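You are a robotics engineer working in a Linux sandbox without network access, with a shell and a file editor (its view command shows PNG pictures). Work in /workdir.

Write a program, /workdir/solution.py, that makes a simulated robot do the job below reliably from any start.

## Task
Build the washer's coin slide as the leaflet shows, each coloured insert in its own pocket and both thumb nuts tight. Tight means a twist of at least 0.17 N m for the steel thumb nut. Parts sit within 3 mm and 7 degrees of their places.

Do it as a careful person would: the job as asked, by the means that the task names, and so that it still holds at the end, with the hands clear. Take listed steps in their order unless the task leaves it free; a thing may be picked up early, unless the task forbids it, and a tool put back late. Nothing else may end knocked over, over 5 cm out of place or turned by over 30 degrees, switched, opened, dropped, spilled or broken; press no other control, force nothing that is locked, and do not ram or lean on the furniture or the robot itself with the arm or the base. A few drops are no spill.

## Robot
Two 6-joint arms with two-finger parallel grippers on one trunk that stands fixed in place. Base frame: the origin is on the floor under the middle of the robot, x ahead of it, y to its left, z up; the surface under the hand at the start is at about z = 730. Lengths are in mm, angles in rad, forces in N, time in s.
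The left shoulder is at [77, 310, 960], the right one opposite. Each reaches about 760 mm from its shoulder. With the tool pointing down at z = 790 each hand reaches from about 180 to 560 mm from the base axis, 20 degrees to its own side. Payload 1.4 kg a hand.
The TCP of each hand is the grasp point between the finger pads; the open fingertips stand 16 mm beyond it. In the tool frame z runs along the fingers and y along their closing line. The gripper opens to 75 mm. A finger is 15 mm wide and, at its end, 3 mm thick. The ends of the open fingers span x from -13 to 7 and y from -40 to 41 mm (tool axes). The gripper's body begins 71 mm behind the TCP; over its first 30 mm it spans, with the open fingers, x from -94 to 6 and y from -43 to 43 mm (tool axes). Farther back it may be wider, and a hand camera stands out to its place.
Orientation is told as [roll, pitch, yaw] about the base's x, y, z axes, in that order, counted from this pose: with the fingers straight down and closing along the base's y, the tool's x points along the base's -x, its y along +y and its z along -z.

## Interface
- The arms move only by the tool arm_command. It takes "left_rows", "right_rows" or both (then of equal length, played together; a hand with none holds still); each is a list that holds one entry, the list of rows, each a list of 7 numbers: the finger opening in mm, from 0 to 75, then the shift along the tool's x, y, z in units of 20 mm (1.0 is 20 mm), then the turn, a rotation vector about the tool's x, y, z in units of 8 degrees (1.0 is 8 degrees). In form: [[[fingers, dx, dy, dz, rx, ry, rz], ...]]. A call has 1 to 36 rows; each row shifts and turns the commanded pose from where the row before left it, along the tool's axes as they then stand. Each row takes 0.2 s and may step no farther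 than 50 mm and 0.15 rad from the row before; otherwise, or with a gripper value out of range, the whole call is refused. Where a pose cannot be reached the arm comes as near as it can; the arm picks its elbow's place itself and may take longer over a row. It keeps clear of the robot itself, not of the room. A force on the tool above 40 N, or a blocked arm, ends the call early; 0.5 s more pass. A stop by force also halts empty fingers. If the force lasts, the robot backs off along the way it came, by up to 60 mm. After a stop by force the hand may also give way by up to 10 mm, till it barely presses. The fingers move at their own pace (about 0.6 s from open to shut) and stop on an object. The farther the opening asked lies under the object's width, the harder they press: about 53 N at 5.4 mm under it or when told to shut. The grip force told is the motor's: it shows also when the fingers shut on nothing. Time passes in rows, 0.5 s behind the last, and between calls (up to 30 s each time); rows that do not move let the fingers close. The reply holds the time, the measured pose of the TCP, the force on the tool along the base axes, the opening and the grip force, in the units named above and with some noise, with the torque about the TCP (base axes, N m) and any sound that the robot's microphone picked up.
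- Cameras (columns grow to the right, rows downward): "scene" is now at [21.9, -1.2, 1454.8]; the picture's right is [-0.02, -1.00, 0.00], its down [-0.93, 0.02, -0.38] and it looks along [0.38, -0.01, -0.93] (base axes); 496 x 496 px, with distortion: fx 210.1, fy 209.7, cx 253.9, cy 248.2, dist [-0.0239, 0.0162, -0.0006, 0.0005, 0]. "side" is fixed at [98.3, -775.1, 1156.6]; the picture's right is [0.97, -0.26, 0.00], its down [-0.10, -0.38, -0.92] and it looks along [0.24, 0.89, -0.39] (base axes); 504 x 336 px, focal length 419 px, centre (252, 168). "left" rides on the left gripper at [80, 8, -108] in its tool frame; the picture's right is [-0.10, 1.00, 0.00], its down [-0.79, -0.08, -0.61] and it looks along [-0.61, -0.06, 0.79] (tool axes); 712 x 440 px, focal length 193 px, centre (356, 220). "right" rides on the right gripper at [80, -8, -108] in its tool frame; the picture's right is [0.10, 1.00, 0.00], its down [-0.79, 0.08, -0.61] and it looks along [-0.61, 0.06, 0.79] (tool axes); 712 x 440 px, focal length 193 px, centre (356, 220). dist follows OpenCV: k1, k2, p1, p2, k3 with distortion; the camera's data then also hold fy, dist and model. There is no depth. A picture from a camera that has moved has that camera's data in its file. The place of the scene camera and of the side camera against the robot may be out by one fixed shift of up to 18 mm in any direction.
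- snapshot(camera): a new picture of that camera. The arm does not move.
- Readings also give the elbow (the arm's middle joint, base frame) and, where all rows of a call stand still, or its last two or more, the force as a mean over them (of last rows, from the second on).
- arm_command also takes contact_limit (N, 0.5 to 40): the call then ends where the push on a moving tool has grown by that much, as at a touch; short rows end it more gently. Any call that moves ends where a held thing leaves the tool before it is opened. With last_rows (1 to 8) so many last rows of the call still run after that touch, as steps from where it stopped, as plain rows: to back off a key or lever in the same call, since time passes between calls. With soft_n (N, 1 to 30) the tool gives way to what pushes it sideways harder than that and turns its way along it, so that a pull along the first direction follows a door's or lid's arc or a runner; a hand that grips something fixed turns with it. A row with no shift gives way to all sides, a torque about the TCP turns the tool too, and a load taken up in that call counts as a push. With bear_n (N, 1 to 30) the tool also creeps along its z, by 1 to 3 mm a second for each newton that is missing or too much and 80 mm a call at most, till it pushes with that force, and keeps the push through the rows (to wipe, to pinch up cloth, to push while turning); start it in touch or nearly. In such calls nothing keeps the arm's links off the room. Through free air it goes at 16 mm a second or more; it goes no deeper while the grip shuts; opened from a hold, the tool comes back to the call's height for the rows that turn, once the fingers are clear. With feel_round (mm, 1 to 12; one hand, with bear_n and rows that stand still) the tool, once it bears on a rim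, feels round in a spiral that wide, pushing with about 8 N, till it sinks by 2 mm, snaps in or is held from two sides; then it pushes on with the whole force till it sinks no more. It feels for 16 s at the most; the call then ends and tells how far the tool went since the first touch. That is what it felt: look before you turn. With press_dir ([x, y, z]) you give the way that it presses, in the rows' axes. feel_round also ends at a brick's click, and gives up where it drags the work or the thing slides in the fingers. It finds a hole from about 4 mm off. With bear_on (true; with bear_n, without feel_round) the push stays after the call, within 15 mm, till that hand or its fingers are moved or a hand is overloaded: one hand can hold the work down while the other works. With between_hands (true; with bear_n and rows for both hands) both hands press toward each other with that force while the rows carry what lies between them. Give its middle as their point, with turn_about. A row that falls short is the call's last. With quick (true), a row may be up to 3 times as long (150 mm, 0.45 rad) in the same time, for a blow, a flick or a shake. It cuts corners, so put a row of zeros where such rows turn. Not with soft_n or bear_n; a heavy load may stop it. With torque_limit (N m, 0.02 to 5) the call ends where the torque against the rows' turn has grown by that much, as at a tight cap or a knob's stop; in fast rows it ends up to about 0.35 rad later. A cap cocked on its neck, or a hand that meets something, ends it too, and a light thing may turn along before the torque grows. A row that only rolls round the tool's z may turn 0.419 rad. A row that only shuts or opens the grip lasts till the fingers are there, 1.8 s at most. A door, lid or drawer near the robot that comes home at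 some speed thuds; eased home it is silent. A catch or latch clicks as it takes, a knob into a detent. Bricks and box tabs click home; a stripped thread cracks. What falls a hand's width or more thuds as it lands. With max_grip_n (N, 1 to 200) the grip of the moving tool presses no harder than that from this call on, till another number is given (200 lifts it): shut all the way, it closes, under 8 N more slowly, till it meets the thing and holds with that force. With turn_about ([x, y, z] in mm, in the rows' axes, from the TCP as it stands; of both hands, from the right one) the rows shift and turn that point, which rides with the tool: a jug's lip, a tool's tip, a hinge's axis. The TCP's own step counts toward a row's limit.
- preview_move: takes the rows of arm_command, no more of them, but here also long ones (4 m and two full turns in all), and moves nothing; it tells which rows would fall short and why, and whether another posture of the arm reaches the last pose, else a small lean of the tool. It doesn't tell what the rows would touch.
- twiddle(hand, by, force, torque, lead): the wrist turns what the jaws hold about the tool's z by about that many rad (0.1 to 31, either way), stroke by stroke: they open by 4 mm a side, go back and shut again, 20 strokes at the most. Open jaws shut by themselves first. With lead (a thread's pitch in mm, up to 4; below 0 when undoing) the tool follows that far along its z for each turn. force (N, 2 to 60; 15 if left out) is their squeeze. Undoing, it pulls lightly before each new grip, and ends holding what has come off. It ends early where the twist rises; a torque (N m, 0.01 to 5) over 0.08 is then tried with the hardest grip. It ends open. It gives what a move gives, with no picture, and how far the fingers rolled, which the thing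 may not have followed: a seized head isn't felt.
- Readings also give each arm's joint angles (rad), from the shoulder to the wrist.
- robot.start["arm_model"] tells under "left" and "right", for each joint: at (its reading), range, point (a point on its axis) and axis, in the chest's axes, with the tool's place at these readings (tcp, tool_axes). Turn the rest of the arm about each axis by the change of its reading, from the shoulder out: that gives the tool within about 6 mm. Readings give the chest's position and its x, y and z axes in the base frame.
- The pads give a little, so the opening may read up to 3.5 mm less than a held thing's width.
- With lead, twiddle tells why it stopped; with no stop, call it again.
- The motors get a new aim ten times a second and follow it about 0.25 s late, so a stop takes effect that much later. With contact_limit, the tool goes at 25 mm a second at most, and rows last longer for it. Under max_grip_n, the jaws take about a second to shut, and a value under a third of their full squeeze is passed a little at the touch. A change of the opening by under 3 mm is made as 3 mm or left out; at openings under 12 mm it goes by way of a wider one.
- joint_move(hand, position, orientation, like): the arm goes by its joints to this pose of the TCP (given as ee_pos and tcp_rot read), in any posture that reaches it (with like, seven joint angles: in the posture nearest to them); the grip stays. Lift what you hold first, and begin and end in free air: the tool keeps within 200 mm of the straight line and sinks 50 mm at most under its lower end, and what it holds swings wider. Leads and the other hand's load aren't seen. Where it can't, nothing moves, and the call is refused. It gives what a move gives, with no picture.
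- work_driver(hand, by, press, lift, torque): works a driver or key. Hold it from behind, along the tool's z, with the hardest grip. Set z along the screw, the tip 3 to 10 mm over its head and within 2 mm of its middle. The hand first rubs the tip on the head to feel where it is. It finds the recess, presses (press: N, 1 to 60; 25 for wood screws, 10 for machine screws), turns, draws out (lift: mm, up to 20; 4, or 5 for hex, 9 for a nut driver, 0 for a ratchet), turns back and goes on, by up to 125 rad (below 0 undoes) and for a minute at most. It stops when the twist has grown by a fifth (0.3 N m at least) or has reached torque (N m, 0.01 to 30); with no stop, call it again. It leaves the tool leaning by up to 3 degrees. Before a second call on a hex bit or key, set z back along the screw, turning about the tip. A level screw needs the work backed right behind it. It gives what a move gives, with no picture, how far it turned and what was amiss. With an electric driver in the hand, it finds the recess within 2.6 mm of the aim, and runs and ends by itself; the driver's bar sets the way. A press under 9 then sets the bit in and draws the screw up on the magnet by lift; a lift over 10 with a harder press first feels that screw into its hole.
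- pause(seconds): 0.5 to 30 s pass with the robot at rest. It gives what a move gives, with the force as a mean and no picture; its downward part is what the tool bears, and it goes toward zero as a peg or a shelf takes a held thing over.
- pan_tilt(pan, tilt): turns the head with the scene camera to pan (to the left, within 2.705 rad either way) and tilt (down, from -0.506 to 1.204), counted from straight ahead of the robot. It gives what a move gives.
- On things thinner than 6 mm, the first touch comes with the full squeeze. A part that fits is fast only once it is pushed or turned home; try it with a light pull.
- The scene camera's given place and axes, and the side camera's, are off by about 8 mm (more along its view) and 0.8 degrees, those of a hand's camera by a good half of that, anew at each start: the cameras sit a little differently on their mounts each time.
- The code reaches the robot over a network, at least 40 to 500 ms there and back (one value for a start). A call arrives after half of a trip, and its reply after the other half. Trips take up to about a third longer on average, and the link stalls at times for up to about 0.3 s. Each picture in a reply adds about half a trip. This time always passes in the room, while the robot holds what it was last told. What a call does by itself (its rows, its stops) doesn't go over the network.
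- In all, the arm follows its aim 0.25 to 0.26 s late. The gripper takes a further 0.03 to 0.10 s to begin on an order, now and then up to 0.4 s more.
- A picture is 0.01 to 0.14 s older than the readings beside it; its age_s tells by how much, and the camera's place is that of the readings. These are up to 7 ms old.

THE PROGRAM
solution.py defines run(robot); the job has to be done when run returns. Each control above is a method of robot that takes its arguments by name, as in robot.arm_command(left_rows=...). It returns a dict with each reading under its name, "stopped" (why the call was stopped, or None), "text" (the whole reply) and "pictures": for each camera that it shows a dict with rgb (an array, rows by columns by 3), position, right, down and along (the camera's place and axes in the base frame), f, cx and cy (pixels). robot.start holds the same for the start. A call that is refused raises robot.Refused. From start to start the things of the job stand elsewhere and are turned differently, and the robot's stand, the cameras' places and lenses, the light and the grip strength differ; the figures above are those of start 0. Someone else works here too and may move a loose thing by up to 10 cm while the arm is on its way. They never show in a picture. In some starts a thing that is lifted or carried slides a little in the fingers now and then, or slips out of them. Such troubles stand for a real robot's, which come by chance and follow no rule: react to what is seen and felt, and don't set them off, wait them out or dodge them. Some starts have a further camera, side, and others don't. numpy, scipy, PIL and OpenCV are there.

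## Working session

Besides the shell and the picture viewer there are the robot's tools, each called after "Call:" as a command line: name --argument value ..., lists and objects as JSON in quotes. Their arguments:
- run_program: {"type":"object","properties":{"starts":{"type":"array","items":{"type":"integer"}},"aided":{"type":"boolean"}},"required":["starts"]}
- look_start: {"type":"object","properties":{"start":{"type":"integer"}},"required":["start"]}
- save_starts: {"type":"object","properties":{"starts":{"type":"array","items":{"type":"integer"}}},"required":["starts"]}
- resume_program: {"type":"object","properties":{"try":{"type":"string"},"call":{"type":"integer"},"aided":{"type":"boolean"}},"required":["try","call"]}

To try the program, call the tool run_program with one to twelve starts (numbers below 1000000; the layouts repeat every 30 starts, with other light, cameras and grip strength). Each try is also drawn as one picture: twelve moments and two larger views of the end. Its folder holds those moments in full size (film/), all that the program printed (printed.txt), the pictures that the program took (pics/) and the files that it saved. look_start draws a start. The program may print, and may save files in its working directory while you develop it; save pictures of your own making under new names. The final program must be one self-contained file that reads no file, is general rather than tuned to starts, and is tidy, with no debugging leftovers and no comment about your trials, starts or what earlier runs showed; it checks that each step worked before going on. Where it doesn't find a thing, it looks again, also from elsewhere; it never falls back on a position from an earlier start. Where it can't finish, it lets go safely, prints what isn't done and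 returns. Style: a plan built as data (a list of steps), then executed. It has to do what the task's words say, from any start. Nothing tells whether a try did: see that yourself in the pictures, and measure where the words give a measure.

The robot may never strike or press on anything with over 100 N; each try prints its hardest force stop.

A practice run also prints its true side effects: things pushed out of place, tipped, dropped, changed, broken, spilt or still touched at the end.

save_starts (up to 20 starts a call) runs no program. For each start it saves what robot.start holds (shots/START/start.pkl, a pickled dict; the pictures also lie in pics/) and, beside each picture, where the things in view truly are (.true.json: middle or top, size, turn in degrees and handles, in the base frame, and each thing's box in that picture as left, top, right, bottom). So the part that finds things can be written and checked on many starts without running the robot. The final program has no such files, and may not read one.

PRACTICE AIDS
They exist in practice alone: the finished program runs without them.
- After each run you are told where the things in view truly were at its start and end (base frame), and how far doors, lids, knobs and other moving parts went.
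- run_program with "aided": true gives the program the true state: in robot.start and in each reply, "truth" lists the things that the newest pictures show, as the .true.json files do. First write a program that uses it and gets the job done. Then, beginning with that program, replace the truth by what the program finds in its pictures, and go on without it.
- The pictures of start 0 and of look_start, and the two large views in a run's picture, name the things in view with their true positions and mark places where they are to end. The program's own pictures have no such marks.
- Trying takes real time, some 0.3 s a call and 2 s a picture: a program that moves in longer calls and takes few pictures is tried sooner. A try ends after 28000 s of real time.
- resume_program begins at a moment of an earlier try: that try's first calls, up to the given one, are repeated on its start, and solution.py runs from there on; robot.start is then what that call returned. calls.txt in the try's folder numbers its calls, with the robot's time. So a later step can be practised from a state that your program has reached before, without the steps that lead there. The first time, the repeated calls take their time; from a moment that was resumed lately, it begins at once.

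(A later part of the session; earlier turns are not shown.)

```bash
cd /workdir && ls && wc -l src/*.py solution.py && cat mk.sh steps.py exp_a.py
```

```text
__pycache__
ba0.pkl
ba1.py
ba2.py
ed.py
exp_a.py
exp_joint.py
exp_joint2.py
exp_play.py
exp_prev.py
exp_survey.py
f1.py
finger.pkl
g0.pkl
g1.pkl
g2.pkl
g3.pkl
gauge.py
geo.py
h1.py
h2.py
hpar.pkl
kfit.pkl
kfit.py
kfit2.py
kfit3.py
kin.py
lib.py
match0.pkl
mk.sh
mont.py
o2.py
ortho.py
p1.py
p2.pkl
p2.py
p3.py
p4.py
p5.py
p6.py
pics
play.pkl
plot.py
reach1.py
rect_leaf.py
runs
shots
solution.py
src
start0
steps.py
t1.py
t10.py
t11.py
t12.py
t13.py
t14.py
t15.py
t16.py
t17.py
t18.py
t19.py
t2.py
t20.py
t21.py
t22.py
t23.py
t24.py
t25.py
t26.py
t27.log
t27.py
t28.py
t29.py
t3.py
t30.py
t31.py
t32.py
t33.py
t34.py
t35.py
t36.py
t37.py
t38.py
t39.py
t4.py
t40.py
t41.py
t42.py
t43.py
t44.py
t5.py
t6.py
t7.py
t8.py
t9.py
tiles.py
tstat.py
v
vtools.py
zoom.py
   170 src/a_geom.py
   142 src/b_shape.py
   169 src/c_models.py
   123 src/c_parts.py
   295 src/d_vision.py
   312 src/e_arm.py
    59 src/f_views.py
   228 src/g_find.py
   195 src/h_bench.py
   138 src/i_plan.py
   253 src/j_work.py
    35 src/k_steps.py
    71 src/x_dev.py
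  2207 solution.py
  4397 total
#!/bin/bash
cd /workdir; cat src/[a-w]_*.py src/x_dev.py "$@" > solution.py; python -m py_compile solution.py
STEPS=[4,14,15,16]

WANT=[COVER,CARRIER,PLATE,BLUE,GREEN,SPRING,SPRING,YELLOW,YELLOW,RATCHET,BLACK,BLACK]+[ROLLER]*4+[NUT,NUT]
def run(robot):
    import traceback
    robot=Spy(robot);SPY.append(robot);t0=time.process_time();t1=time.time()
    b=Builder(robot,WANT)
    try:
        b.explore()
        note('missing',[k.name for k in b.missing()])
        for k in STEPS:
            try: b.carry_out(PLAN[k])
            except Unfinished as e: note('UNFINISHED',e);print(e)
        b.park(b.active)
    except Exception: note(traceback.format_exc()[-900:]);print(NOTES[-1][-200:])
    dump(b)
    print('cpu',round(time.process_time()-t0),'real',round(time.time()-t1))
```

```bash
cd /workdir && cat src/j_work.py src/k_steps.py
```

```text
# ---------------------------------------------------------------- handling parts

GRIP, FIRM_GRIP = 35, 60


def between_pads(kind, T, grasp, tool):
    """The pose that a part at T takes as the fingers close on it."""
    normal = grasp[:3, 1]
    pivot = apply(T, kind.middle - normal * ((kind.middle - grasp[:3, 3]) @ normal))
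    shift = tool[:3, 1] * ((tool[:3, 3] - pivot) @ tool[:3, 1])
    return nudged(T, np.r_[shift, np.cross(T[:3, :3] @ normal, tool[:3, 1])], pivot)


def surroundings(point, reach):
    x, y = point[:2]
    return max(x - reach, TABLE[0] - 5), x + reach, y - reach, y + reach


class Builder(Bench):
    """Picks parts up and puts them down, with the hand's camera watching each stage."""

    def look(self, arm):
        picture = arm.snapshot()
        self.localise(arm, picture)
        arm.model.trust(picture)
        return picture

    def closeup(self, part, pictures, colour_weight=0.0, terrain=BARE):
        """Colour counts for little here, as the gripper's shadow falls on the part."""
        return Closeup(part.kind, pictures, part.middle(), 14, self.bodies(part), terrain, colour_weight)

    def inspect(self, part):
        """Looks at a part from near by and from several sides."""
        point, kind = part.middle(), part.kind
        arm = self.arms[int(apply(self.arms[0].model.board, point)[1] < 0)]
        points = point + np.array([[x, y, 4] for x, y in circle(0, 0, 0.6 * kind.radius, 4)])
        self.parts.remove(part)
        self.obstacles.append(part.body())
        pictures = self.survey(arm, points, [], 3, 20 + 0.8 * kind.radius + max(point[2], 10))
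        self.obstacles.pop()
        closeup = self.closeup(part, pictures, 0.1, self.terrain())
        found = max(closeup.rest(closeup.home_in(part.T, 2.0)), closeup.search(), key=lambda p: p.fit)
        found = closeup.either_way(found)
        note("inspect", kind.name, part.fit, found.fit, found.middle() - part.middle(), part.T[2, :3], found.T[2, :3], pictures, found)
        if found.fit < 0.17:
            raise Mishap("the %s is not there" % kind.name)
        found.inspected = True
        self.parts.append(found)
        return found

    def refit(self, part, picture, spread):
        """Brings a resting part's pose in line with a new picture."""
        sliding = doubts(np.eye(3), [1, 1, 0.3], np.array([0.2, 0.2, 0.7]) / part.kind.radius)
        found = self.closeup(part, [picture]).track(part.T, part.doubt + spread ** 2 * sliding, part.doubt + 12 * sliding)
        note("refit", part.kind.name, found.fit, found.middle() - part.middle(), [picture], found)
        if found.fit < 0.17:
            raise Mishap("the %s is not there" % part.kind.name)
        part.T, part.doubt = found.T, found.doubt

    def pick(self, part, move):
        arm, kind, gap = move.arm, part.kind, move.gaps[0]
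        self.use(arm)
        arm.recommand()
        arm.opening = min(move.width + 2 * gap, FULL_OPENING)
        terrain, tool = self.terrain(), part.T @ move.grasp
        rise = max(terrain.depth(tool[None], gripper_points(round(arm.opening)), 2)[0], 0) + 7
        arm.travel(pose((rise + 8) * UP) @ tool, terrain, 7)
        across = np.abs(tool[:3, 1])
        tolerances = np.r_[1.3 + across[:2] * (gap - NARROW_GAP) / 4, 2.5, 0.03, 0.03, 0.03]
        self.refit(part, self.look(arm), 1.5)
        note("over", arm.miss(pose((rise + 8) * UP) @ part.T @ move.grasp, TIP * UP))
        arm.line(pose(rise * UP) @ part.T @ move.grasp)
        arm.settle(pose(rise * UP) @ part.T @ move.grasp, TIP * UP, tolerances, 3)
        arm.line(pose(UP) @ part.T @ move.grasp, 6.0)
        tolerances[2] = 1.3
        for _ in range(4):
            self.refit(part, self.look(arm), 0.7)
            note("at", arm.miss(part.T @ move.grasp, TIP * UP))
            if np.abs(arm.miss(part.T @ move.grasp, TIP * UP) / tolerances).max() < 1.3:
                break
            arm.settle(part.T @ move.grasp, TIP * UP, tolerances, 2)
        arm.grip(0, max_grip_n=FIRM_GRIP if kind.weight else GRIP)
        note("width", arm.width, move.width, arm.reply[arm.hand + "_grip_force"])
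        if not -3.5 < arm.width - move.width < 2:
            raise Mishap("the fingers missed the " + kind.name)
        part.resting, arm.held = False, part
        part.in_view = inv(arm.tool() @ arm.model.mount) @ between_pads(kind, part.T, move.grasp, arm.tool())
        picture = self.look(arm)
        part.T = between_pads(kind, part.T, move.grasp, arm.tool())
        level = np.array([UP, arm.tool()[:3, 1], np.cross(UP, arm.tool()[:3, 1])]).T
        found = self.closeup(part, [picture]).align(part.T, doubts(level, [0.3, 0.4, 1.2], [0.006, 0.02, 0.006]))
        note("closed", found.fit, (found.middle() - part.middle()) @ level, twist_between(found.T, part.T, part.middle())[3:] @ level, [picture], found)
        part.in_view = inv(picture.pose) @ found.T
        arm.load = kind.weight, apply(arm.carried(), [kind.balance, 0, 6])
        goal = pose((rise + 12) * UP) @ arm.tool()
        arm.line(goal, 9.0, False)
        note("lifted", arm.miss(goal, TIP * UP))

    def check_hold(self, arm):
        """Looks where the hand is, and whether the held part has slid in the fingers."""
        picture = self.look(arm)
        part, axes = arm.held, arm.tool()[:3, :3]
        part.T = picture.pose @ part.in_view
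        found = self.closeup(part, [picture]).track(part.T, doubts(axes, [0.15, 0.1, 0.15], [0.002, 0.004, 0.002]),
                                                    doubts(axes, [3, 0.3, 3], [0.006, 0.12, 0.006]))
        note("hold", found.fit, [picture], found)
        if apart(found, part.T) > 0.8:
            note("SLID", twist_between(found.T, part.T, part.middle()))
            part.T, part.in_view = found.T, inv(picture.pose) @ found.T

    def insert(self, part, move, step):
        """Carries the held part to where it is to be let go of."""
        arm, kind = move.arm, part.kind
        terrain = self.terrain()
        seat, entry = (move.target, 0.0)
        if move.final:
            goal = step.goal(self.parts)
            seat = pose((apply(goal, kind.middle)[2] - apply(move.target, kind.middle)[2]) * UP) @ move.target
            entry = step.entry
        depth = move.target[2, 3] - seat[2, 3]
        lowest = kind.middle + seat[2, :3] * (apply(seat, kind.points)[:, 2].min() - apply(seat, kind.middle)[2])

        def tool(height):
            return pose(height * UP) @ seat @ inv(arm.carried())

        def miss(height):
            return arm.miss(tool(height), apply(arm.carried(), lowest))

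        arm.travel(tool(entry + 25), terrain, 7 + kind.radius / 8)
        self.check_hold(arm)
        note("arrive", miss(entry + 25))
        arm.line(tool(entry + 6), 6.0)
        tolerances = np.r_[0.5, 0.5, 1.5, 0.02, 0.02, min(0.02, 0.8 / kind.radius)] * (1 if move.final else 3)
        for attempt in range(6):
            for _ in range(5):
                self.check_hold(arm)
                note("hover", miss(entry + 4))
                if np.abs(miss(entry + 4) / tolerances).max() < 1.3:
                    break
                arm.settle(tool(entry + 4), apply(arm.carried(), lowest), tolerances, 3)
            arm.nudge(tool(max(entry - 7, depth - 1.5)), apply(arm.carried(), lowest), tolerances, False)
            self.check_hold(arm)
            note("down", miss(entry))
            if miss(entry)[2] > min(3, entry - depth - 1):
                break
            arm.nudge(tool(entry + 4), apply(arm.carried(), lowest), tolerances, False)
        if entry - 7 > depth or kind.weight:
            arm.load = NO_LOAD
            arm.line(tool(depth - 1), 5.0, False)
            self.check_hold(arm)
            note("seated", miss(depth))
        return seat

    def let_go(self, arm, opening):
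        """Opens the fingers and lifts them clear."""
        arm.held, arm.load = None, NO_LOAD
        arm.grip(min(opening, FULL_OPENING))
        rise = max(self.terrain().depth(arm.tool()[None], arm.points(), 1)[0], 5) + 15
        arm.line(pose(rise * UP) @ arm.tool(), 8.0, False)

    def put(self, part, move, step):
        seat = self.insert(part, move, step)
        part.resting, part.T = True, seat
        part.doubt = doubts(np.eye(3), [1, 1, 1.5], [0.02] * 3)
        self.let_go(self.active, move.width + 2 * move.gaps[1])
        self.refit(part, self.look(self.active), 1.0)
        note("placed", twist_between(part.T, seat, part.middle()))

    def recover(self, part, arm):
        """Frees the hand after a mishap and finds the part again."""
        place = part.middle()
        if arm.held:
            place = arm.tool()[:3, 3]
        self.let_go(arm, max(arm.opening, arm.width + 2 * NARROW_GAP))
        if part in self.parts:
            self.parts.remove(part)
        self.search_region(surroundings(place, 115 + part.kind.radius))

    def choose(self, kind):
        """The loose part of a kind that is easiest to take."""
        for tries_left in (2, 1, 0):
            loose = [part for part in self.parts if part.kind is kind and not part.built_in]
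            if loose:
                return min(loose, key=lambda p: -abs(p.T[2, 2]) - p.fit)
            if tries_left:
                self.search_region(SCATTER)
        raise Unfinished("no loose %s is to be seen" % kind.name)

    def carry_out(self, step):
        for _ in range(7):
            part = self.choose(step.kind)
            try:
                if not part.inspected and (part.fit < 0.33 or part.T[2, 2] < 0.99 and part.kind.lookalikes):
                    part = self.inspect(part)
                move = plan_move(part, step.goals(self.parts), self.arms, self.terrain(part))
                if move is None:
                    raise Unfinished("no way to take the " + step.kind.name)
                note("MOVE", part.kind.name, move.arm.hand, part.middle(), move.final, move.cost, move.width, (part.T @ move.grasp)[2, :3], (move.target @ move.grasp)[2, :3])
                self.pick(part, move)
                self.put(part, move, step)
            except Mishap as mishap:
                note("MISHAP", mishap)
                self.recover(part, self.active)
                continue
            if move.final:
                part.built_in = True
                return self.tighten(part, step.torque) if step.torque else None
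        raise Unfinished("the %s would not go to its place" % step.kind.name)

    def sight_nut(self, nut, arm):
        """Sees how far down its stud a nut is."""
        picture = self.look(arm)
        closeup, doubt = self.closeup(nut, [picture]), doubts(np.eye(3), [0.3, 0.3, 1], [0.01] * 3)
        found = max((closeup.align(pose([*nut.T[:2, 3], z]), doubt, 1.2) for z in np.arange(NUT_SEAT, STUD_TOP, 1.2)),
                    key=lambda p: p.fit)
        note("nut", found.fit, found.T[:3, 3] - [*nut.T[:2, 3], 52], [picture], found)
        if found.fit > 0.25:
            nut.T = pose([*nut.T[:2, 3], found.T[2, 3]])

    def tighten(self, nut, torque):
        """Turns a nut down its stud, stroke by stroke, till it takes the torque."""
        terrain = self.terrain(nut)
        arm, grasp, angle = plan_strokes(nut, sorted(self.arms, key=lambda a: a is not self.active), terrain)
        note("STROKES", arm.hand, angle / DEG, grasp[2, :3])
        nut.T, axis = pose(nut.T[:3, 3]), nut.middle()
        self.use(arm)
        arm.recommand()
        arm.opening = NUT_OPENING
        arm.travel(pose(25 * UP) @ nut.T @ grasp, self.terrain(), 7)
        self.sight_nut(nut, arm)
        arm.line(nut.T @ grasp)
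        bias, forces = np.zeros(3), [12, 12, 20, 30] + [45, 200, 200] * int(axis[0] < 0)
        for stroke in range(int(9 * 2 * math.pi / angle)):
            arm.settle(nut.T @ grasp, TIP * UP, np.array([3, 3, 3, 0.06, 0.06, 0.2]), 2)
            end = nut.T @ pose(-NUT_PITCH * angle / (2 * math.pi) * UP, rz(-angle)) @ grasp
            arm.swing(end, axis, -angle, grip=0, max_grip_n=forces[0])
            twist = -arm.reply[arm.hand + "_ft_torque"][2]
            note("stroke", forces[0], arm.reply[arm.hand + "_grip_force"], arm.width, twist, arm.miss(end, TIP * UP), [v for k, v in arm.reply.items() if "sound" in k or "hear" in k])
            nut.T[2, 3] = max(nut.T[2, 3] - NUT_PITCH * angle / (2 * math.pi), NUT_SEAT)
            if twist > 0.17 or stroke % 3 == 2:
                self.sight_nut(nut, arm)
            if twist > 0.17:
                forces.pop(0)
                arm.follow([arm.q], 8.0)
                if not forces:
                    break
            arm.swing(pose(bias) @ nut.T @ grasp, axis, angle, grip=NUT_OPENING)
            miss = arm.miss(nut.T @ grasp, TIP * UP)
            note("back", miss)
            bias = np.clip(bias + 0.5 * miss[:3], -8, 8)
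        self.let_go(arm, NUT_OPENING)


# ---------------------------------------------------------------- the job, as the leaflet shows it

class Step:
    """A part and its place, in the work frame or on a part built in before.

    It meets its seat when it is entry mm above it, and may be let go of up to drop mm above.
    With a torque (N m), it is then screwed down."""

    def __init__(self, kind, place, entry, drop, turn=UPRIGHT, on=None, torque=0.0):
        self.kind, self.entry, self.drop, self.on, self.torque = kind, entry, drop, on, torque
        self.place = pose(place, turn)

    def goal(self, parts):
        for part in parts:
            if part.built_in and part.kind is self.on:
                return levelled(part.kind, part.T) @ self.place
        return self.place

    def goals(self, parts):
        return [(pose(height * UP) @ spun_level(self.kind, self.goal(parts)), height / 8)
                for height in np.linspace(0, self.drop, 4 if self.drop else 1)]


POCKET_FLOOR = 3.0
POCKETS = [(7, 19, BLACK), (53, 19, YELLOW), (7, 0, BLUE), (53, 0, GREEN), (7, -19, YELLOW), (53, -19, BLACK)]
PLAN = [Step(ROLLER, (x, y, FLOOR_Z), 25, 15) for x, y in PINS]
PLAN += [Step(CARRIER, (0, -56.5, FLOOR_Z), 18, 5.5, rz(-QUARTER)),
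         Step(RATCHET, (-41, 0, POCKET_FLOOR), 10, 4, on=CARRIER)]
PLAN += [Step(SPRING, (x, 69 + 21.5, FLOOR_Z + 7.5), 13, 3, ON_FACE) for x in (19.1, -19.1)]
PLAN += [Step(kind, (x, y, POCKET_FLOOR), 10, 4, on=CARRIER) for x, y, kind in POCKETS]
PLAN += [Step(COVER, (0, 26, PILLAR_TOP), 17, 0, rz(-QUARTER))]
PLAN += [Step(NUT, (x, y, STUD_TOP - 5.5), 5.5, 0, torque=0.17) for x, y in STUDS]
PLAN += [Step(PLATE, (-13.1, 0, 10), 16, 6, on=COVER)]
```

Call:
run_program --starts '[2,14]' --aided true

```text
start 2: the program ran to its end; ended at 910 s after 256 calls; force stops 0; side effects: none; picture: runs/022_start2/film.png
truly, at the start (base frame, mm): coin carrier middle [293.0, -71.0, 765.0], turned 84.0 degrees; guide roller middle [565.0, 207.0, 749.0], turned -70.0 degrees; guide roller middle [470.0, 143.0, 749.0], turned -52.0 degrees; guide roller middle [542.0, 253.0, 749.0], turned 51.0 degrees; guide roller middle [502.0, 276.0, 749.0], turned -141.0 degrees; return spring middle [415.0, 270.0, 748.0], turned 81.0 degrees; return spring middle [502.0, 203.0, 748.0], turned 26.0 degrees; ratchet bar middle [476.0, -275.0, 750.0], turned -14.0 degrees; yellow coin insert middle [542.0, -292.0, 753.0], turned 65.0 degrees; black blank insert middle [561.0, -50.0, 753.0], turned -169.0 degrees; blue coin insert middle [229.0, -291.0, 753.0], turned -166.0 degrees; green coin insert middle [546.0, -198.0, 753.0], turned 15.0 degrees; black blank insert middle [247.0, -334.0, 753.0], turned -85.0 degrees; yellow coin insert middle [363.0, -340.0, 753.0], turned -132.0 degrees; chute cover middle [302.0, 164.0, 761.0], turned 108.0 degrees; price plate middle [335.0, -308.0, 761.0], turned -90.0 degrees
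truly, at the end (base frame, mm): coin carrier middle [459.0, -75.0, 777.0], turned -90.0 degrees; guide roller middle [565.0, 207.0, 749.0], turned -70.0 degrees; guide roller middle [471.0, 143.0, 749.0], turned -52.0 degrees; guide roller middle [542.0, 253.0, 749.0], turned 51.0 degrees; guide roller middle [502.0, 276.0, 749.0], turned -141.0 degrees; return spring middle [415.0, 270.0, 748.0], turned 81.0 degrees; return spring middle [502.0, 203.0, 748.0], turned 26.0 degrees; ratchet bar middle [476.0, -275.0, 750.0], turned -14.0 degrees; yellow coin insert middle [542.0, -292.0, 753.0], turned 65.0 degrees; black blank insert middle [561.0, -50.0, 753.0], turned -169.0 degrees; blue coin insert middle [229.0, -291.0, 753.0], turned -166.0 degrees; green coin insert middle [546.0, -198.0, 753.0], turned 15.0 degrees; black blank insert middle [247.0, -334.0, 753.0], turned -85.0 degrees; yellow coin insert middle [363.0, -340.0, 753.0], turned -132.0 degrees; chute cover middle [461.0, 8.0, 799.0], turned -91.0 degrees; price plate middle [336.0, -308.0, 761.0], turned -90.0 degrees
cpu 40 real 1942

start 14: the program ran to its end; ended at 1041 s after 308 calls; force stops 0; side effects: none; picture: runs/022_start14/film.png
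truly, at the start (base frame, mm): coin carrier middle [373.0, 68.0, 765.0], turned -91.0 degrees; guide roller middle [369.0, 191.0, 749.0], turned -5.0 degrees; guide roller middle [287.0, 264.0, 739.0], turned 67.0 degrees; guide roller middle [629.0, 51.0, 749.0], turned -32.0 degrees; guide roller middle [585.0, 244.0, 749.0], turned -7.0 degrees; return spring middle [461.0, 349.0, 748.0], turned -110.0 degrees; return spring middle [523.0, 267.0, 748.0], turned 63.0 degrees; ratchet bar middle [338.0, -232.0, 750.0], turned 106.0 degrees; yellow coin insert middle [438.0, -224.0, 753.0], turned -32.0 degrees; black blank insert middle [430.0, -72.0, 753.0], turned 31.0 degrees; blue coin insert middle [391.0, -265.0, 743.0], turned 166.0 degrees; green coin insert middle [538.0, -246.0, 753.0], turned -73.0 degrees; black blank insert middle [626.0, 11.0, 753.0], turned -35.0 degrees; yellow coin insert middle [657.0, -207.0, 734.0], turned 78.0 degrees; chute cover middle [367.0, 319.0, 760.0], turned -92.0 degrees; price plate middle [403.0, -192.0, 761.0], turned -91.0 degrees
truly, at the end (base frame, mm): coin carrier middle [373.0, 68.0, 765.0], turned -91.0 degrees; guide roller middle [369.0, 191.0, 749.0], turned -5.0 degrees; guide roller middle [287.0, 264.0, 739.0], turned 67.0 degrees; guide roller middle [629.0, 50.0, 749.0], turned -32.0 degrees; guide roller middle [585.0, 244.0, 749.0], turned -7.0 degrees; return spring middle [461.0, 349.0, 748.0], turned -110.0 degrees; return spring middle [523.0, 267.0, 748.0], turned 63.0 degrees; ratchet bar middle [338.0, -232.0, 750.0], turned 106.0 degrees; yellow coin insert middle [438.0, -224.0, 753.0], turned -32.0 degrees; black blank insert middle [430.0, -72.0, 753.0], turned 31.0 degrees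; blue coin insert middle [391.0, -265.0, 743.0], turned 166.0 degrees; green coin insert middle [538.0, -246.0, 753.0], turned -73.0 degrees; black blank insert middle [626.0, 10.0, 753.0], turned -35.0 degrees; yellow coin insert middle [657.0, -207.0, 734.0], turned 78.0 degrees; chute cover middle [528.0, 122.0, 799.0], turned -91.0 degrees; price plate middle [403.0, -192.0, 761.0], turned -91.0 degrees
no way to take the coin carrier
STOP 65 arm_command stopped in row 8 (left hand): the held thing left the tool; the commanded pose is now the measured one []
cpu 47 real 1982
```

```bash
cd /workdir && cat src/a_geom.py src/e_arm.py
```

```text
import copy
import itertools
import math
from functools import lru_cache
from itertools import product

import numpy as np
import cv2
from scipy.spatial.transform import Rotation


class Mishap(Exception):
    """A part is not where it was thought to be."""


class Unfinished(Exception):
    """The job can't go on."""


def note(*words):
    pass


# ---------------------------------------------------------------- poses

DEG = math.pi / 180
UP = np.array([0.0, 0.0, 1.0])
HOME = np.eye(4)
LEVEL = np.eye(6)[[0, 1, 5]]
TOOL_DOWN = np.diag([-1.0, 1.0, -1.0])


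def rot(vector):
    return cv2.Rodrigues(np.asarray(vector, float))[0]


def rotvec(matrix):
    return Rotation.from_matrix(matrix).as_rotvec()


def rx(a):
    return rot([a, 0, 0])


def ry(a):
    return rot([0, a, 0])


def rz(a):
    return rot([0, 0, a])


def pose(position=(0, 0, 0), turn=None):
    T = np.eye(4)
    T[:3, 3] = position
    if turn is not None:
        T[:3, :3] = turn
    return T


def inv(T):
    return pose(-T[:3, :3].T @ T[:3, 3], T[:3, :3].T)


def apply(T, points):
    return np.asarray(points, float) @ T[:3, :3].T + T[:3, 3]


def nudged(T, twist, pivot):
    """T shifted by twist[:3] and turned by twist[3:] about the pivot."""
    turn = rot(twist[3:])
    return pose(turn @ (T[:3, 3] - pivot) + pivot + twist[:3], turn @ T[:3, :3])


def twist_between(T, T0, pivot):
    """The twist about the pivot that takes T0 to T."""
    D = T @ inv(T0)
    return np.r_[apply(D, pivot) - pivot, rotvec(D[:3, :3])]


def doubts(turn, shifts, turns):
    """The covariance of a twist, given as spreads along the axes of a frame."""
    frame = np.kron(np.eye(2), turn)
    return frame @ np.diag(np.r_[shifts, turns] ** 2) @ frame.T


def unit(v):
    v = np.asarray(v, float)
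    return v / (np.linalg.norm(v, axis=-1, keepdims=True) + 1e-12)


def wrap(a):
    return (a + math.pi) % (2 * math.pi) - math.pi


def tool_turn(yaw, tilt=0.0):
    """Fingers down, closing level; they lean by tilt toward the heading yaw."""
    return rz(yaw) @ ry(-tilt) @ TOOL_DOWN


# ---------------------------------------------------------------- kinematics

SIDE = {"left": 1.0, "right": -1.0}
JOINT_LOW = np.array([-2.583, -1.536, 0.035, -1.536, 0.035, -2.059])
JOINT_HIGH = np.array([3.019, 2.059, 3.054, 1.536, 3.107, 2.059])
UPPER_ARM, FOREARM, FOREARM_BEND = 264.0, math.hypot(245, 60), math.atan2(60, 245)
WRIST, WRIST_TO_TCP = 74.0, np.array([44.0, 0.0, 166.2])


def chain(hand, q):
    """Tool pose, and a point and the axis of each joint, at the joint angles q."""
    s = SIDE[hand]
    R = rz(-s * q[0])
    foot = np.array([60.0, 300.0 * s, 960.0])
    pitch_axis = R[:, 1]
    shoulder = foot + 20 * R[:, 0]
    elbow = shoulder + R @ ry(q[1]) @ [0, 0, UPPER_ARM]
    cuff = elbow + R @ ry(q[1] + q[2] - FOREARM_BEND) @ [0, 0, FOREARM]
    R = R @ ry(q[1] + q[2] + q[3])
    wrist = cuff + WRIST * R[:, 2]
    swing_axis = -s * R[:, 0]
    R = R @ rx(-s * q[4]) @ ry(q[5])
    roll_axis = R[:, 1]
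    R = R @ rx(s * math.pi / 2)
    points = np.array([foot, shoulder, elbow, cuff, wrist, wrist])
    axes = np.array([[0, 0, -s], pitch_axis, pitch_axis, pitch_axis, swing_axis, roll_axis])
    return pose(wrist + R @ WRIST_TO_TCP, R), points, axes


def forward(hand, q):
    """Tool poses at joint angles (..., 6)."""
    s, (heading, lift, elbow, cuff, swing, roll) = SIDE[hand], np.reshape(q, (-1, 6)).T
    slopes = np.array([lift, lift + elbow - FOREARM_BEND, lift + elbow + cuff])
    out, up = ([UPPER_ARM, FOREARM, WRIST] @ f(slopes) for f in (np.sin, np.cos))
    T = np.tile(HOME, (len(out), 1, 1))
    if len(T):
        T[:, :3, :3] = (Rotation.from_euler("ZYX", np.c_[-s * heading, slopes[2], -s * swing])
                        * Rotation.from_rotvec(np.outer(roll, [0, 1, 0]))).as_matrix() @ rx(s * math.pi / 2)
    wrist = np.c_[60 + (20 + out) * np.cos(heading), s * (300 - (20 + out) * np.sin(heading)), 960 + up]
    T[:, :3, 3] = wrist + T[:, :3, :3] @ WRIST_TO_TCP
    return T.reshape(np.shape(q)[:-1] + (4, 4))


def jacobian(hand, q):
    T, points, axes = chain(hand, q)
    return np.vstack([np.cross(axes, T[:3, 3] - points).T, axes.T])


def inverse(hand, T, offsets=np.zeros(6)):
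    """Joint readings for tool poses (..., 4, 4), and how far (rad) they stay inside the limits."""
    s = SIDE[hand]
    R = T[..., :3, :3]
    w = T[..., :3, 3] - R @ WRIST_TO_TCP - [60.0, 300.0 * s, 960.0]
    heading = np.arctan2(w[..., 1], w[..., 0])
    c, n = np.cos(heading)[..., None], np.sin(heading)[..., None]
    out, side, up = c * R[..., 0, :] + n * R[..., 1, :], c * R[..., 1, :] - n * R[..., 0, :], R[..., 2, :]
    pitch = np.arctan2(out[..., 2], up[..., 2]) % (2 * math.pi)
    swing = np.arccos(np.clip(-s * side[..., 2], -1, 1))
    across = np.cos(pitch)[..., None] * out - np.sin(pitch)[..., None] * up
    roll = np.arctan2(s * across[..., 1], across[..., 0])
    a = np.hypot(w[..., 0], w[..., 1]) - 20 - WRIST * np.sin(pitch)
    b = w[..., 2] - WRIST * np.cos(pitch)
    cos_bend = (a * a + b * b - UPPER_ARM ** 2 - FOREARM ** 2) / (2 * UPPER_ARM * FOREARM)
    bend = np.arccos(np.clip(cos_bend, -1, 1))
    lift = np.arctan2(a, b) - np.arctan2(FOREARM * np.sin(bend), UPPER_ARM + FOREARM * np.cos(bend))
    elbow = bend + FOREARM_BEND
    q = np.stack([-s * heading, lift, elbow, pitch - lift - elbow, swing, roll], -1) - offsets
    room = np.minimum(q - JOINT_LOW, JOINT_HIGH - q).min(-1)
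    stretch = 0.7 * (bend - np.maximum(cos_bend - 1, 0) - 0.2 - max(offsets[2], 0))
    return q, np.minimum(room, stretch)


# ---------------------------------------------------------------- what the readings mean

LINK_WEIGHTS = np.array([11.8, 9.8, 4.4, 3.9, 7.4])
NO_LOAD = 0.0, np.zeros(3)


def weight_torques(hand, q, load):
    """The torques (N m) on the joints from the arm's own weight, and from a load (N, point on the tool)."""
    T, points, axes = chain(hand, q)
    centres = np.vstack([(points[1:4] + points[2:5]) / 2, apply(T, [[-44, 0, -146], [-40, 0, -90], load[1]])])
    levers = np.triu((np.cross(centres - points[:, None], -UP) * axes[:, None]).sum(2), -1) / 1000
    return levers[:, :5] @ LINK_WEIGHTS, levers[:, 5] * load[0]


class Calibration:
    """Where an arm's tool and camera truly are in the work frame, learnt from the camera's pictures.

    Its errors are: a twist of the arm's foot, a twist of the camera's mount, and for each joint
    an offset and a sag under torque. A stance is the joint angles and the torques on them."""

    SPREAD = np.r_[[20] * 3, [0.03] * 3, [4.5] * 3, [0.008] * 3, [0.05] * 6, [0.001, 0.002, 0.003, 0.01, 0.01, 0.01]]
    SLOP = np.diag(np.r_[[0.35] * 3, [0.0012] * 3] ** 2)
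    HEADING_SLOP = 0.0015
    FINGER_SLOP = np.diag(np.r_[[1.0] * 3, [0.003] * 3] ** 2)

    def __init__(self, hand, board, fingers=(np.zeros(6), np.zeros((6, 6)))):
        self.hand, self.board = hand, board
        self.sightings = {}
        self.fingers = fingers[0], np.linalg.solve(np.eye(6) + fingers[1] @ self.FINGER_SLOP, fingers[1])
        self.adopt(0 * self.SPREAD)
        self.solve()

    def adopt(self, errors):
        self.errors, self.offsets = errors, errors[12:18]
        self.foot = apply(inv(self.board), [60.0, 300.0 * SIDE[self.hand], 960.0])
        self.base, self.local = nudged(inv(self.board), errors[:6], self.foot), HOME
        self.mount = nudged(CAMERA_MOUNT[self.hand], errors[6:12], CAMERA_MOUNT[self.hand][:3, 3])

    def stance(self, q, load):
        return q, sum(weight_torques(self.hand, q, load))

    def tool(self, stance):
        return self.local @ self.base @ forward(self.hand, stance[0] + self.offsets + self.errors[18:] * stance[1])

    def camera(self, stance):
        """The camera's pose, and how it twists with each of the errors."""
        q, torques = stance
        T, points, axes = chain(self.hand, q + self.offsets + self.errors[18:] * torques)
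        T, points, axes = self.base @ T, apply(self.base, points), axes @ self.base[:3, :3].T
        camera = T @ self.mount
        foot = np.eye(6)
        foot[:3, 3:] = np.cross(np.eye(3), camera[:3, 3] - self.foot - self.errors[:3]).T
        joints = np.vstack([np.cross(axes, camera[:3, 3] - points).T, axes.T])
        return camera, np.hstack([foot, np.kron(np.eye(2), T[:3, :3]), joints, joints * torques])

    def expect(self, stance):
        """The camera's pose and its covariance."""
        camera, J = self.camera(stance)
        return camera, J @ self.covariance @ J.T + 2 * self.slop(J)

    def slop(self, J):
        return self.SLOP + np.outer(J[:, 12], J[:, 12]) * self.HEADING_SLOP ** 2

    def trust(self, picture):
        """For as long as the arm stays near, its tool is taken to be where this picture shows it."""
        self.local = picture.pose @ inv(self.camera(picture.stance)[0])

    def learn(self, picture, H, b):
        """Takes in where a picture shows the camera to be: H and b are the normal equations at that pose."""
        soften = np.linalg.inv(np.eye(6) + H @ self.slop(self.camera(picture.stance)[1]))
        self.sightings[picture.number] = picture.stance, picture.pose, soften @ H, soften @ b
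        self.solve()

    def solve(self):
        for _ in range(3):
            H = np.diag(self.SPREAD ** -2)
            b = -H @ self.errors
            H[6:12, 6:12] += self.fingers[1]
            b[6:12] += self.fingers[1] @ (self.fingers[0] - self.errors[6:12])
            for stance, seen, own_H, own_b in self.sightings.values():
                camera, J = self.camera(stance)
                miss = twist_between(camera, seen, seen[:3, 3])
                trust = 1 / (1 + miss @ own_H @ miss / 30) if len(self.sightings) > 4 and _ else 1
                H += trust * J.T @ own_H @ J
                b += trust * J.T @ (own_b - own_H @ miss)
            self.covariance = np.linalg.inv(H)
            self.adopt(self.errors + self.covariance @ b)

    def reach(self, poses):
        """Rough joint readings for tool poses, and the room that they leave to the joints' limits."""
        return inverse(self.hand, inv(self.local @ self.base) @ poses, self.offsets)

    def aim(self, T, load):
        q, torques = self.stance(self.reach(T)[0], load)
        return q - self.errors[18:] * torques


# ---------------------------------------------------------------- moving an arm
# Friction stops each joint short of its command, by a lag that grows with the torque that the joint bears.

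IDLE_LAGS = np.array([[-11, -8, -8, -12, -13, -13], [10, 4, 4, 13, 13, 12]]) / 1000
LOAD_LAGS = np.array([[0, -2.6, -2.2, -5.5, -18, 0], [0, 1.9, 1.6, 4.5, 16, 0]]) / 1000
PLAY = np.array([3.4, 1.5, 0.8, 1.0, 2.0, 1.3]) / 1000
STEP_NOISE = np.array([1.7, 3.0, 7.0, 3.5, 2.0, 2.0]) / 1000
STIFFNESS = np.array([80.0, 80.0, 80.0, 5.0, 5.0, 5.0])
LATE_ROWS = np.array([0.0, 0.0, 0.0, 1.1, 1.1, 1.1])
READING_WEIGHTS = np.r_[[0.15] * 3, [0.0007] * 3] ** -2
BODY_MARGIN = 11.0
JOINT_SETS = np.array(list(product((0, 1), repeat=6)))[1:]
TRACE = []


class Arm:
    """Moves one arm in the work frame."""

    def __init__(self, robot, hand):
        self.robot, self.hand = robot, hand
        self.model = Calibration(hand, pose([480, 0, BOARD_HEIGHT]))
        self.opening, self.load, self.held = FULL_OPENING, NO_LOAD, None
        self.wood = np.zeros(3)
        self.extra_lags, self.usual_fit = np.zeros((2, 6)), 0.6
        self.command, self.q = None, np.full(6, 9.0)
        self.read(robot.start)

    def read(self, reply):
        self.reply, self.width = reply, reply[self.hand + "_gripper_width"]
        q = np.array(reply[self.hand + "_joint angles"])[[0, 1, 3, 4, 5, 6]]
        turn = Rotation.from_euler("xyz", reply[self.hand + "_tcp_rot"]).as_matrix() @ TOOL_DOWN
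        self.refine(q, pose(reply[self.hand + "_ee_pos"], turn))

    def refine(self, q, told):
        """Works out the joint angles from their readings, a reading of the tool's pose and the motors' play."""
        J = jacobian(self.hand, q)
        miss, weighted = twist_between(told, forward(self.hand, q), told[:3, 3]), J.T * READING_WEIGHTS
        self.reading = q + np.linalg.solve(weighted @ J + READING_WEIGHTS[-1] * np.eye(6), weighted @ miss)
        lean = np.zeros(6)
        if self.command is not None:
            back, forth = self.lags(q)
            lean = np.clip((2 * (self.command - self.reading) - back - forth) / (forth - back), -1.2, 1.2)
            lean[0] = math.tanh(3 * lean[0])
        heading, self.q = self.q[0], self.reading - PLAY * lean
        if abs(self.reading[0] - heading) < PLAY[0] + 0.0004:
            self.q[0] = heading

    def lags(self, q):
        """The lag of each joint, going backward and forward."""
        own, borne = weight_torques(self.hand, q, self.load)
        return IDLE_LAGS + LOAD_LAGS * np.abs(own + borne) - borne / STIFFNESS + self.extra_lags

    def stance(self):
        return self.model.stance(self.q, self.load)

    def tool(self):
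        return self.model.tool(self.stance())

    def recommand(self):
        """Gives the arm a fresh command where it stands, so that the command is known again."""
        self.extra_lags -= self.extra_lags.mean(0)
        self.command = self.allowed(self.q + self.lags(self.q).mean(0))
        T = forward(self.hand, self.command)
        angles = Rotation.from_matrix(T[:3, :3] @ TOOL_DOWN).as_euler("xyz")
        try:
            self.read(self.robot.joint_move(hand=self.hand, position=T[:3, 3].tolist(), orientation=angles.tolist(),
                                            like=np.insert(self.command, 2, 0).tolist()))
        except self.robot.Refused:
            self.command = self.reading

    def allowed(self, q):
        """A command near q that the robot will follow: within the joints' limits and clear of its own body."""
        T = forward(self.hand, q)
        if meets_body(T[None], max(self.opening, self.width), BODY_MARGIN)[0]:
            ways_out = np.array([pose(size * way) @ T for size in range(2, 42, 2) for way in (np.eye(3)[0], UP)])
            q = inverse(self.hand, ways_out[meets_body(ways_out, max(self.opening, self.width), BODY_MARGIN).argmin()])[0]
        return np.clip(q, JOINT_LOW + 0.005, JOINT_HIGH - 0.005)

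    def span(self, a, b):
        """The length of a step between joint angles, in rows of the greatest size."""
        speed = jacobian(self.hand, (a + b) / 2) @ (b - a)
        return max(np.linalg.norm(speed[:3]) / 48, np.linalg.norm(speed[3:]) / 0.143, np.abs(b - a).max() / 0.25)

    def send(self, commands, grip=None, **options):
        """Plays a list of joint commands, after a change of grip if one is given; tells whether all of them ran."""
        rows, last = [], self.command
        if grip is not None:
            rows, self.opening = [[grip] + [0] * 6], grip
        for q in map(self.allowed, commands):
            poses = forward(self.hand, np.linspace(last, q, int(self.span(last, q)) + 2))
            for step in (inv(a) @ b for a, b in zip(poses, poses[1:])):
                rows.append(np.r_[self.opening, step[:3, 3] / 20, rotvec(step[:3, :3]) / (8 * DEG)].round(6).tolist())
            last = q
        self.command = last
        for first in range(0, len(rows), 36):
            reply = self.robot.arm_command(**{self.hand + "_rows": [rows[first:first + 36]]}, **options)
            if reply["stopped"] or any("out of reach" in key for key in reply):
                self.command = None
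                break
        width = self.width
        self.read(reply)
        if self.held and self.width < width - 2:
            raise Mishap("the %s slipped" % self.held.kind.name)
        return self.command is not None

    def follow(self, way, pace, rest=2, **options):
        """Leads the joints along a way, by about pace mm a row; joints that stay are left slack."""
        if self.command is None:
            self.recommand()
        way = np.vstack([self.q, way])
        lengths = np.cumsum([0] + [48 * self.span(a, b) + 1e-6 for a, b in zip(way, way[1:])])
        count = int(lengths[-1] / pace) + 2
        count += 2 * (pace > 12)
        speeds = np.minimum(np.minimum(np.arange(count) + 1, (np.arange(count)[::-1] + 1) ** 2 * min(1, 9 / pace)), 2.4)
        path = np.array([np.interp(np.cumsum(speeds) / speeds.sum() * lengths[-1], lengths, x) for x in way.T]).T
        commands, sense, reached = [], np.zeros(6), self.q
        for q, step in zip(path, np.diff(np.vstack([self.q, path]), axis=0)):
            moving = np.abs(q - reached) > 0.0006
            sense, reached = np.where(moving, np.sign(q - reached), sense), np.where(moving, q, reached)
            back, forth = self.lags(q)
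            held = q + (back + forth) / 2 + sense * (forth - back) / 2
            commands.append(held + LATE_ROWS * step)
        return self.send(commands + [held] * rest, **options)

    def learn_lags(self, start, end):
        """Takes in how far the joints stopped from the end of a gentle move in free air."""
        asked = np.sign(end - start) * (np.abs(end - start) > 0.001)
        surprise = np.clip(end - self.q, -0.012, 0.012) * (asked != 0)
        surprise = np.where(np.abs(self.q - start) > 0.0012, surprise, surprise + 0.002 * asked)
        self.extra_lags += surprise * (0.35 + 0.15 * asked * [[-1], [1]])

    def line(self, goal, pace=8.0, free=True):
        """Moves the tool straight to a pose."""
        start, q = self.tool(), self.q
        twist = twist_between(goal, start, start[:3, 3])
        way = [self.model.aim(nudged(start, s * twist, start[:3, 3]), self.load) for s in np.arange(1, 7) / 6]
        done = self.follow(way, pace)
        if done and free:
            self.learn_lags(q, way[-1])
        return done

    def miss(self, goal, point):
        """The twist from the tool to the goal, about a point given in the tool's axes."""
        T = self.tool()
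        return twist_between(goal, T, apply(T, point))

    def nudge(self, goal, point, tolerances, free=True, pace=3.5):
        """A short, fine move of a point on the tool, made with those joints that add the least noise."""
        T, start = self.tool(), self.q
        J = np.kron(np.eye(2), self.model.base[:3, :3]) @ jacobian(self.hand, self.q + self.model.offsets)
        J[:3] += np.cross(J[3:].T, T[:3, :3] @ point).T
        J, miss = J / tolerances[:, None], self.miss(goal, point) / tolerances
        A = J * JOINT_SETS[:, None]
        steps = np.linalg.solve(A.swapaxes(1, 2) @ A + 30 * np.eye(6), (miss @ A)[..., None])[..., 0]
        costs = ((steps @ J.T - miss) ** 2).sum(1) + 0.7 * ((A * STEP_NOISE) ** 2).sum((1, 2))
        end = start + steps[costs.argmin()]
        done = self.follow([end], pace, 3)
        if done and free:
            self.learn_lags(start, end)
        return done

    def settle(self, goal, point, tolerances, tries=6):
        """Nudges till the point is within the tolerances (x, y, z and three turns) of its place."""
        for left in range(tries, -1, -1):
            TRACE.append(self.miss(goal, point))
            if np.abs(self.miss(goal, point) / tolerances).max() < 1:
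                return True
            if not left or not self.nudge(goal, point, tolerances):
                return False

    def travel(self, goal, terrain, clearance=15.0):
        """Goes to a tool pose by the joints, rising over whatever is in the way."""
        self.model.local = HOME
        start, end = self.model.reach(np.array([self.tool(), goal]))[0]
        way = np.linspace(start, end, int(2.5 * self.span(start, end)) + 3)
        poses = self.model.base @ forward(self.hand, way + self.model.offsets)
        needed = poses[:, 2, 3] + terrain.depth(poses, self.points(), 2) + clearance
        level = np.linspace(poses[0, 2, 3], poses[-1, 2, 3], len(poses))
        needed = np.max([np.pad(needed, 2, "edge")[k:k + len(poses)] for k in range(5)] + [level], 0)
        poses[:, 2, 3] = np.minimum(np.maximum.accumulate(needed), np.maximum.accumulate(needed[::-1])[::-1])
        return self.follow([self.model.aim(T, self.load) for T in list(poses) + [goal]], 36.0)

    def swing(self, goal, centre, angle, **options):
        """Turns the tool about an upright axis, by about the angle, so that it ends at the goal."""
        start = nudged(goal, np.r_[0, 0, 0, -angle * UP], centre)
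        offset = twist_between(self.tool(), start, centre)
        way = [nudged(nudged(start, (1 - s) * offset, centre), np.r_[0, 0, 0, s * angle * UP], centre)
               for s in np.linspace(0, 1, int(abs(angle) / 0.1) + 2)[1:]]
        return self.follow([self.model.aim(T, self.load) for T in way], 46.0, **options)

    def snapshot(self):
        """A picture of the hand's camera, posed as the readings suggest."""
        picture = Picture(self.robot.snapshot(camera=self.hand)["pictures"][self.hand])
        self.refine(self.reading, picture.told @ inv(CAMERA_MOUNT[self.hand]))
        picture.hand, picture.stance, picture.opening = self.hand, self.stance(), round(self.width)
        picture.wood = self.wood
        return picture

    def grip(self, opening, **options):
        self.opening = opening
        self.read(self.robot.arm_command(**{self.hand + "_rows": [[[opening] + [0] * 6] * 2]}, **options))

    def carried(self):
        """The pose of the held part in the tool's axes."""
        return self.model.mount @ self.held.in_view

    def points(self):
        """Points over the gripper and what it holds, to be kept clear of things."""
        points = gripper_points(round(self.width if self.held else max(self.opening, self.width)))
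        if self.held:
            load = apply(self.carried(), self.held.kind.points)
            points = np.vstack([points, np.c_[load, np.zeros(len(load))]])
        return points
```

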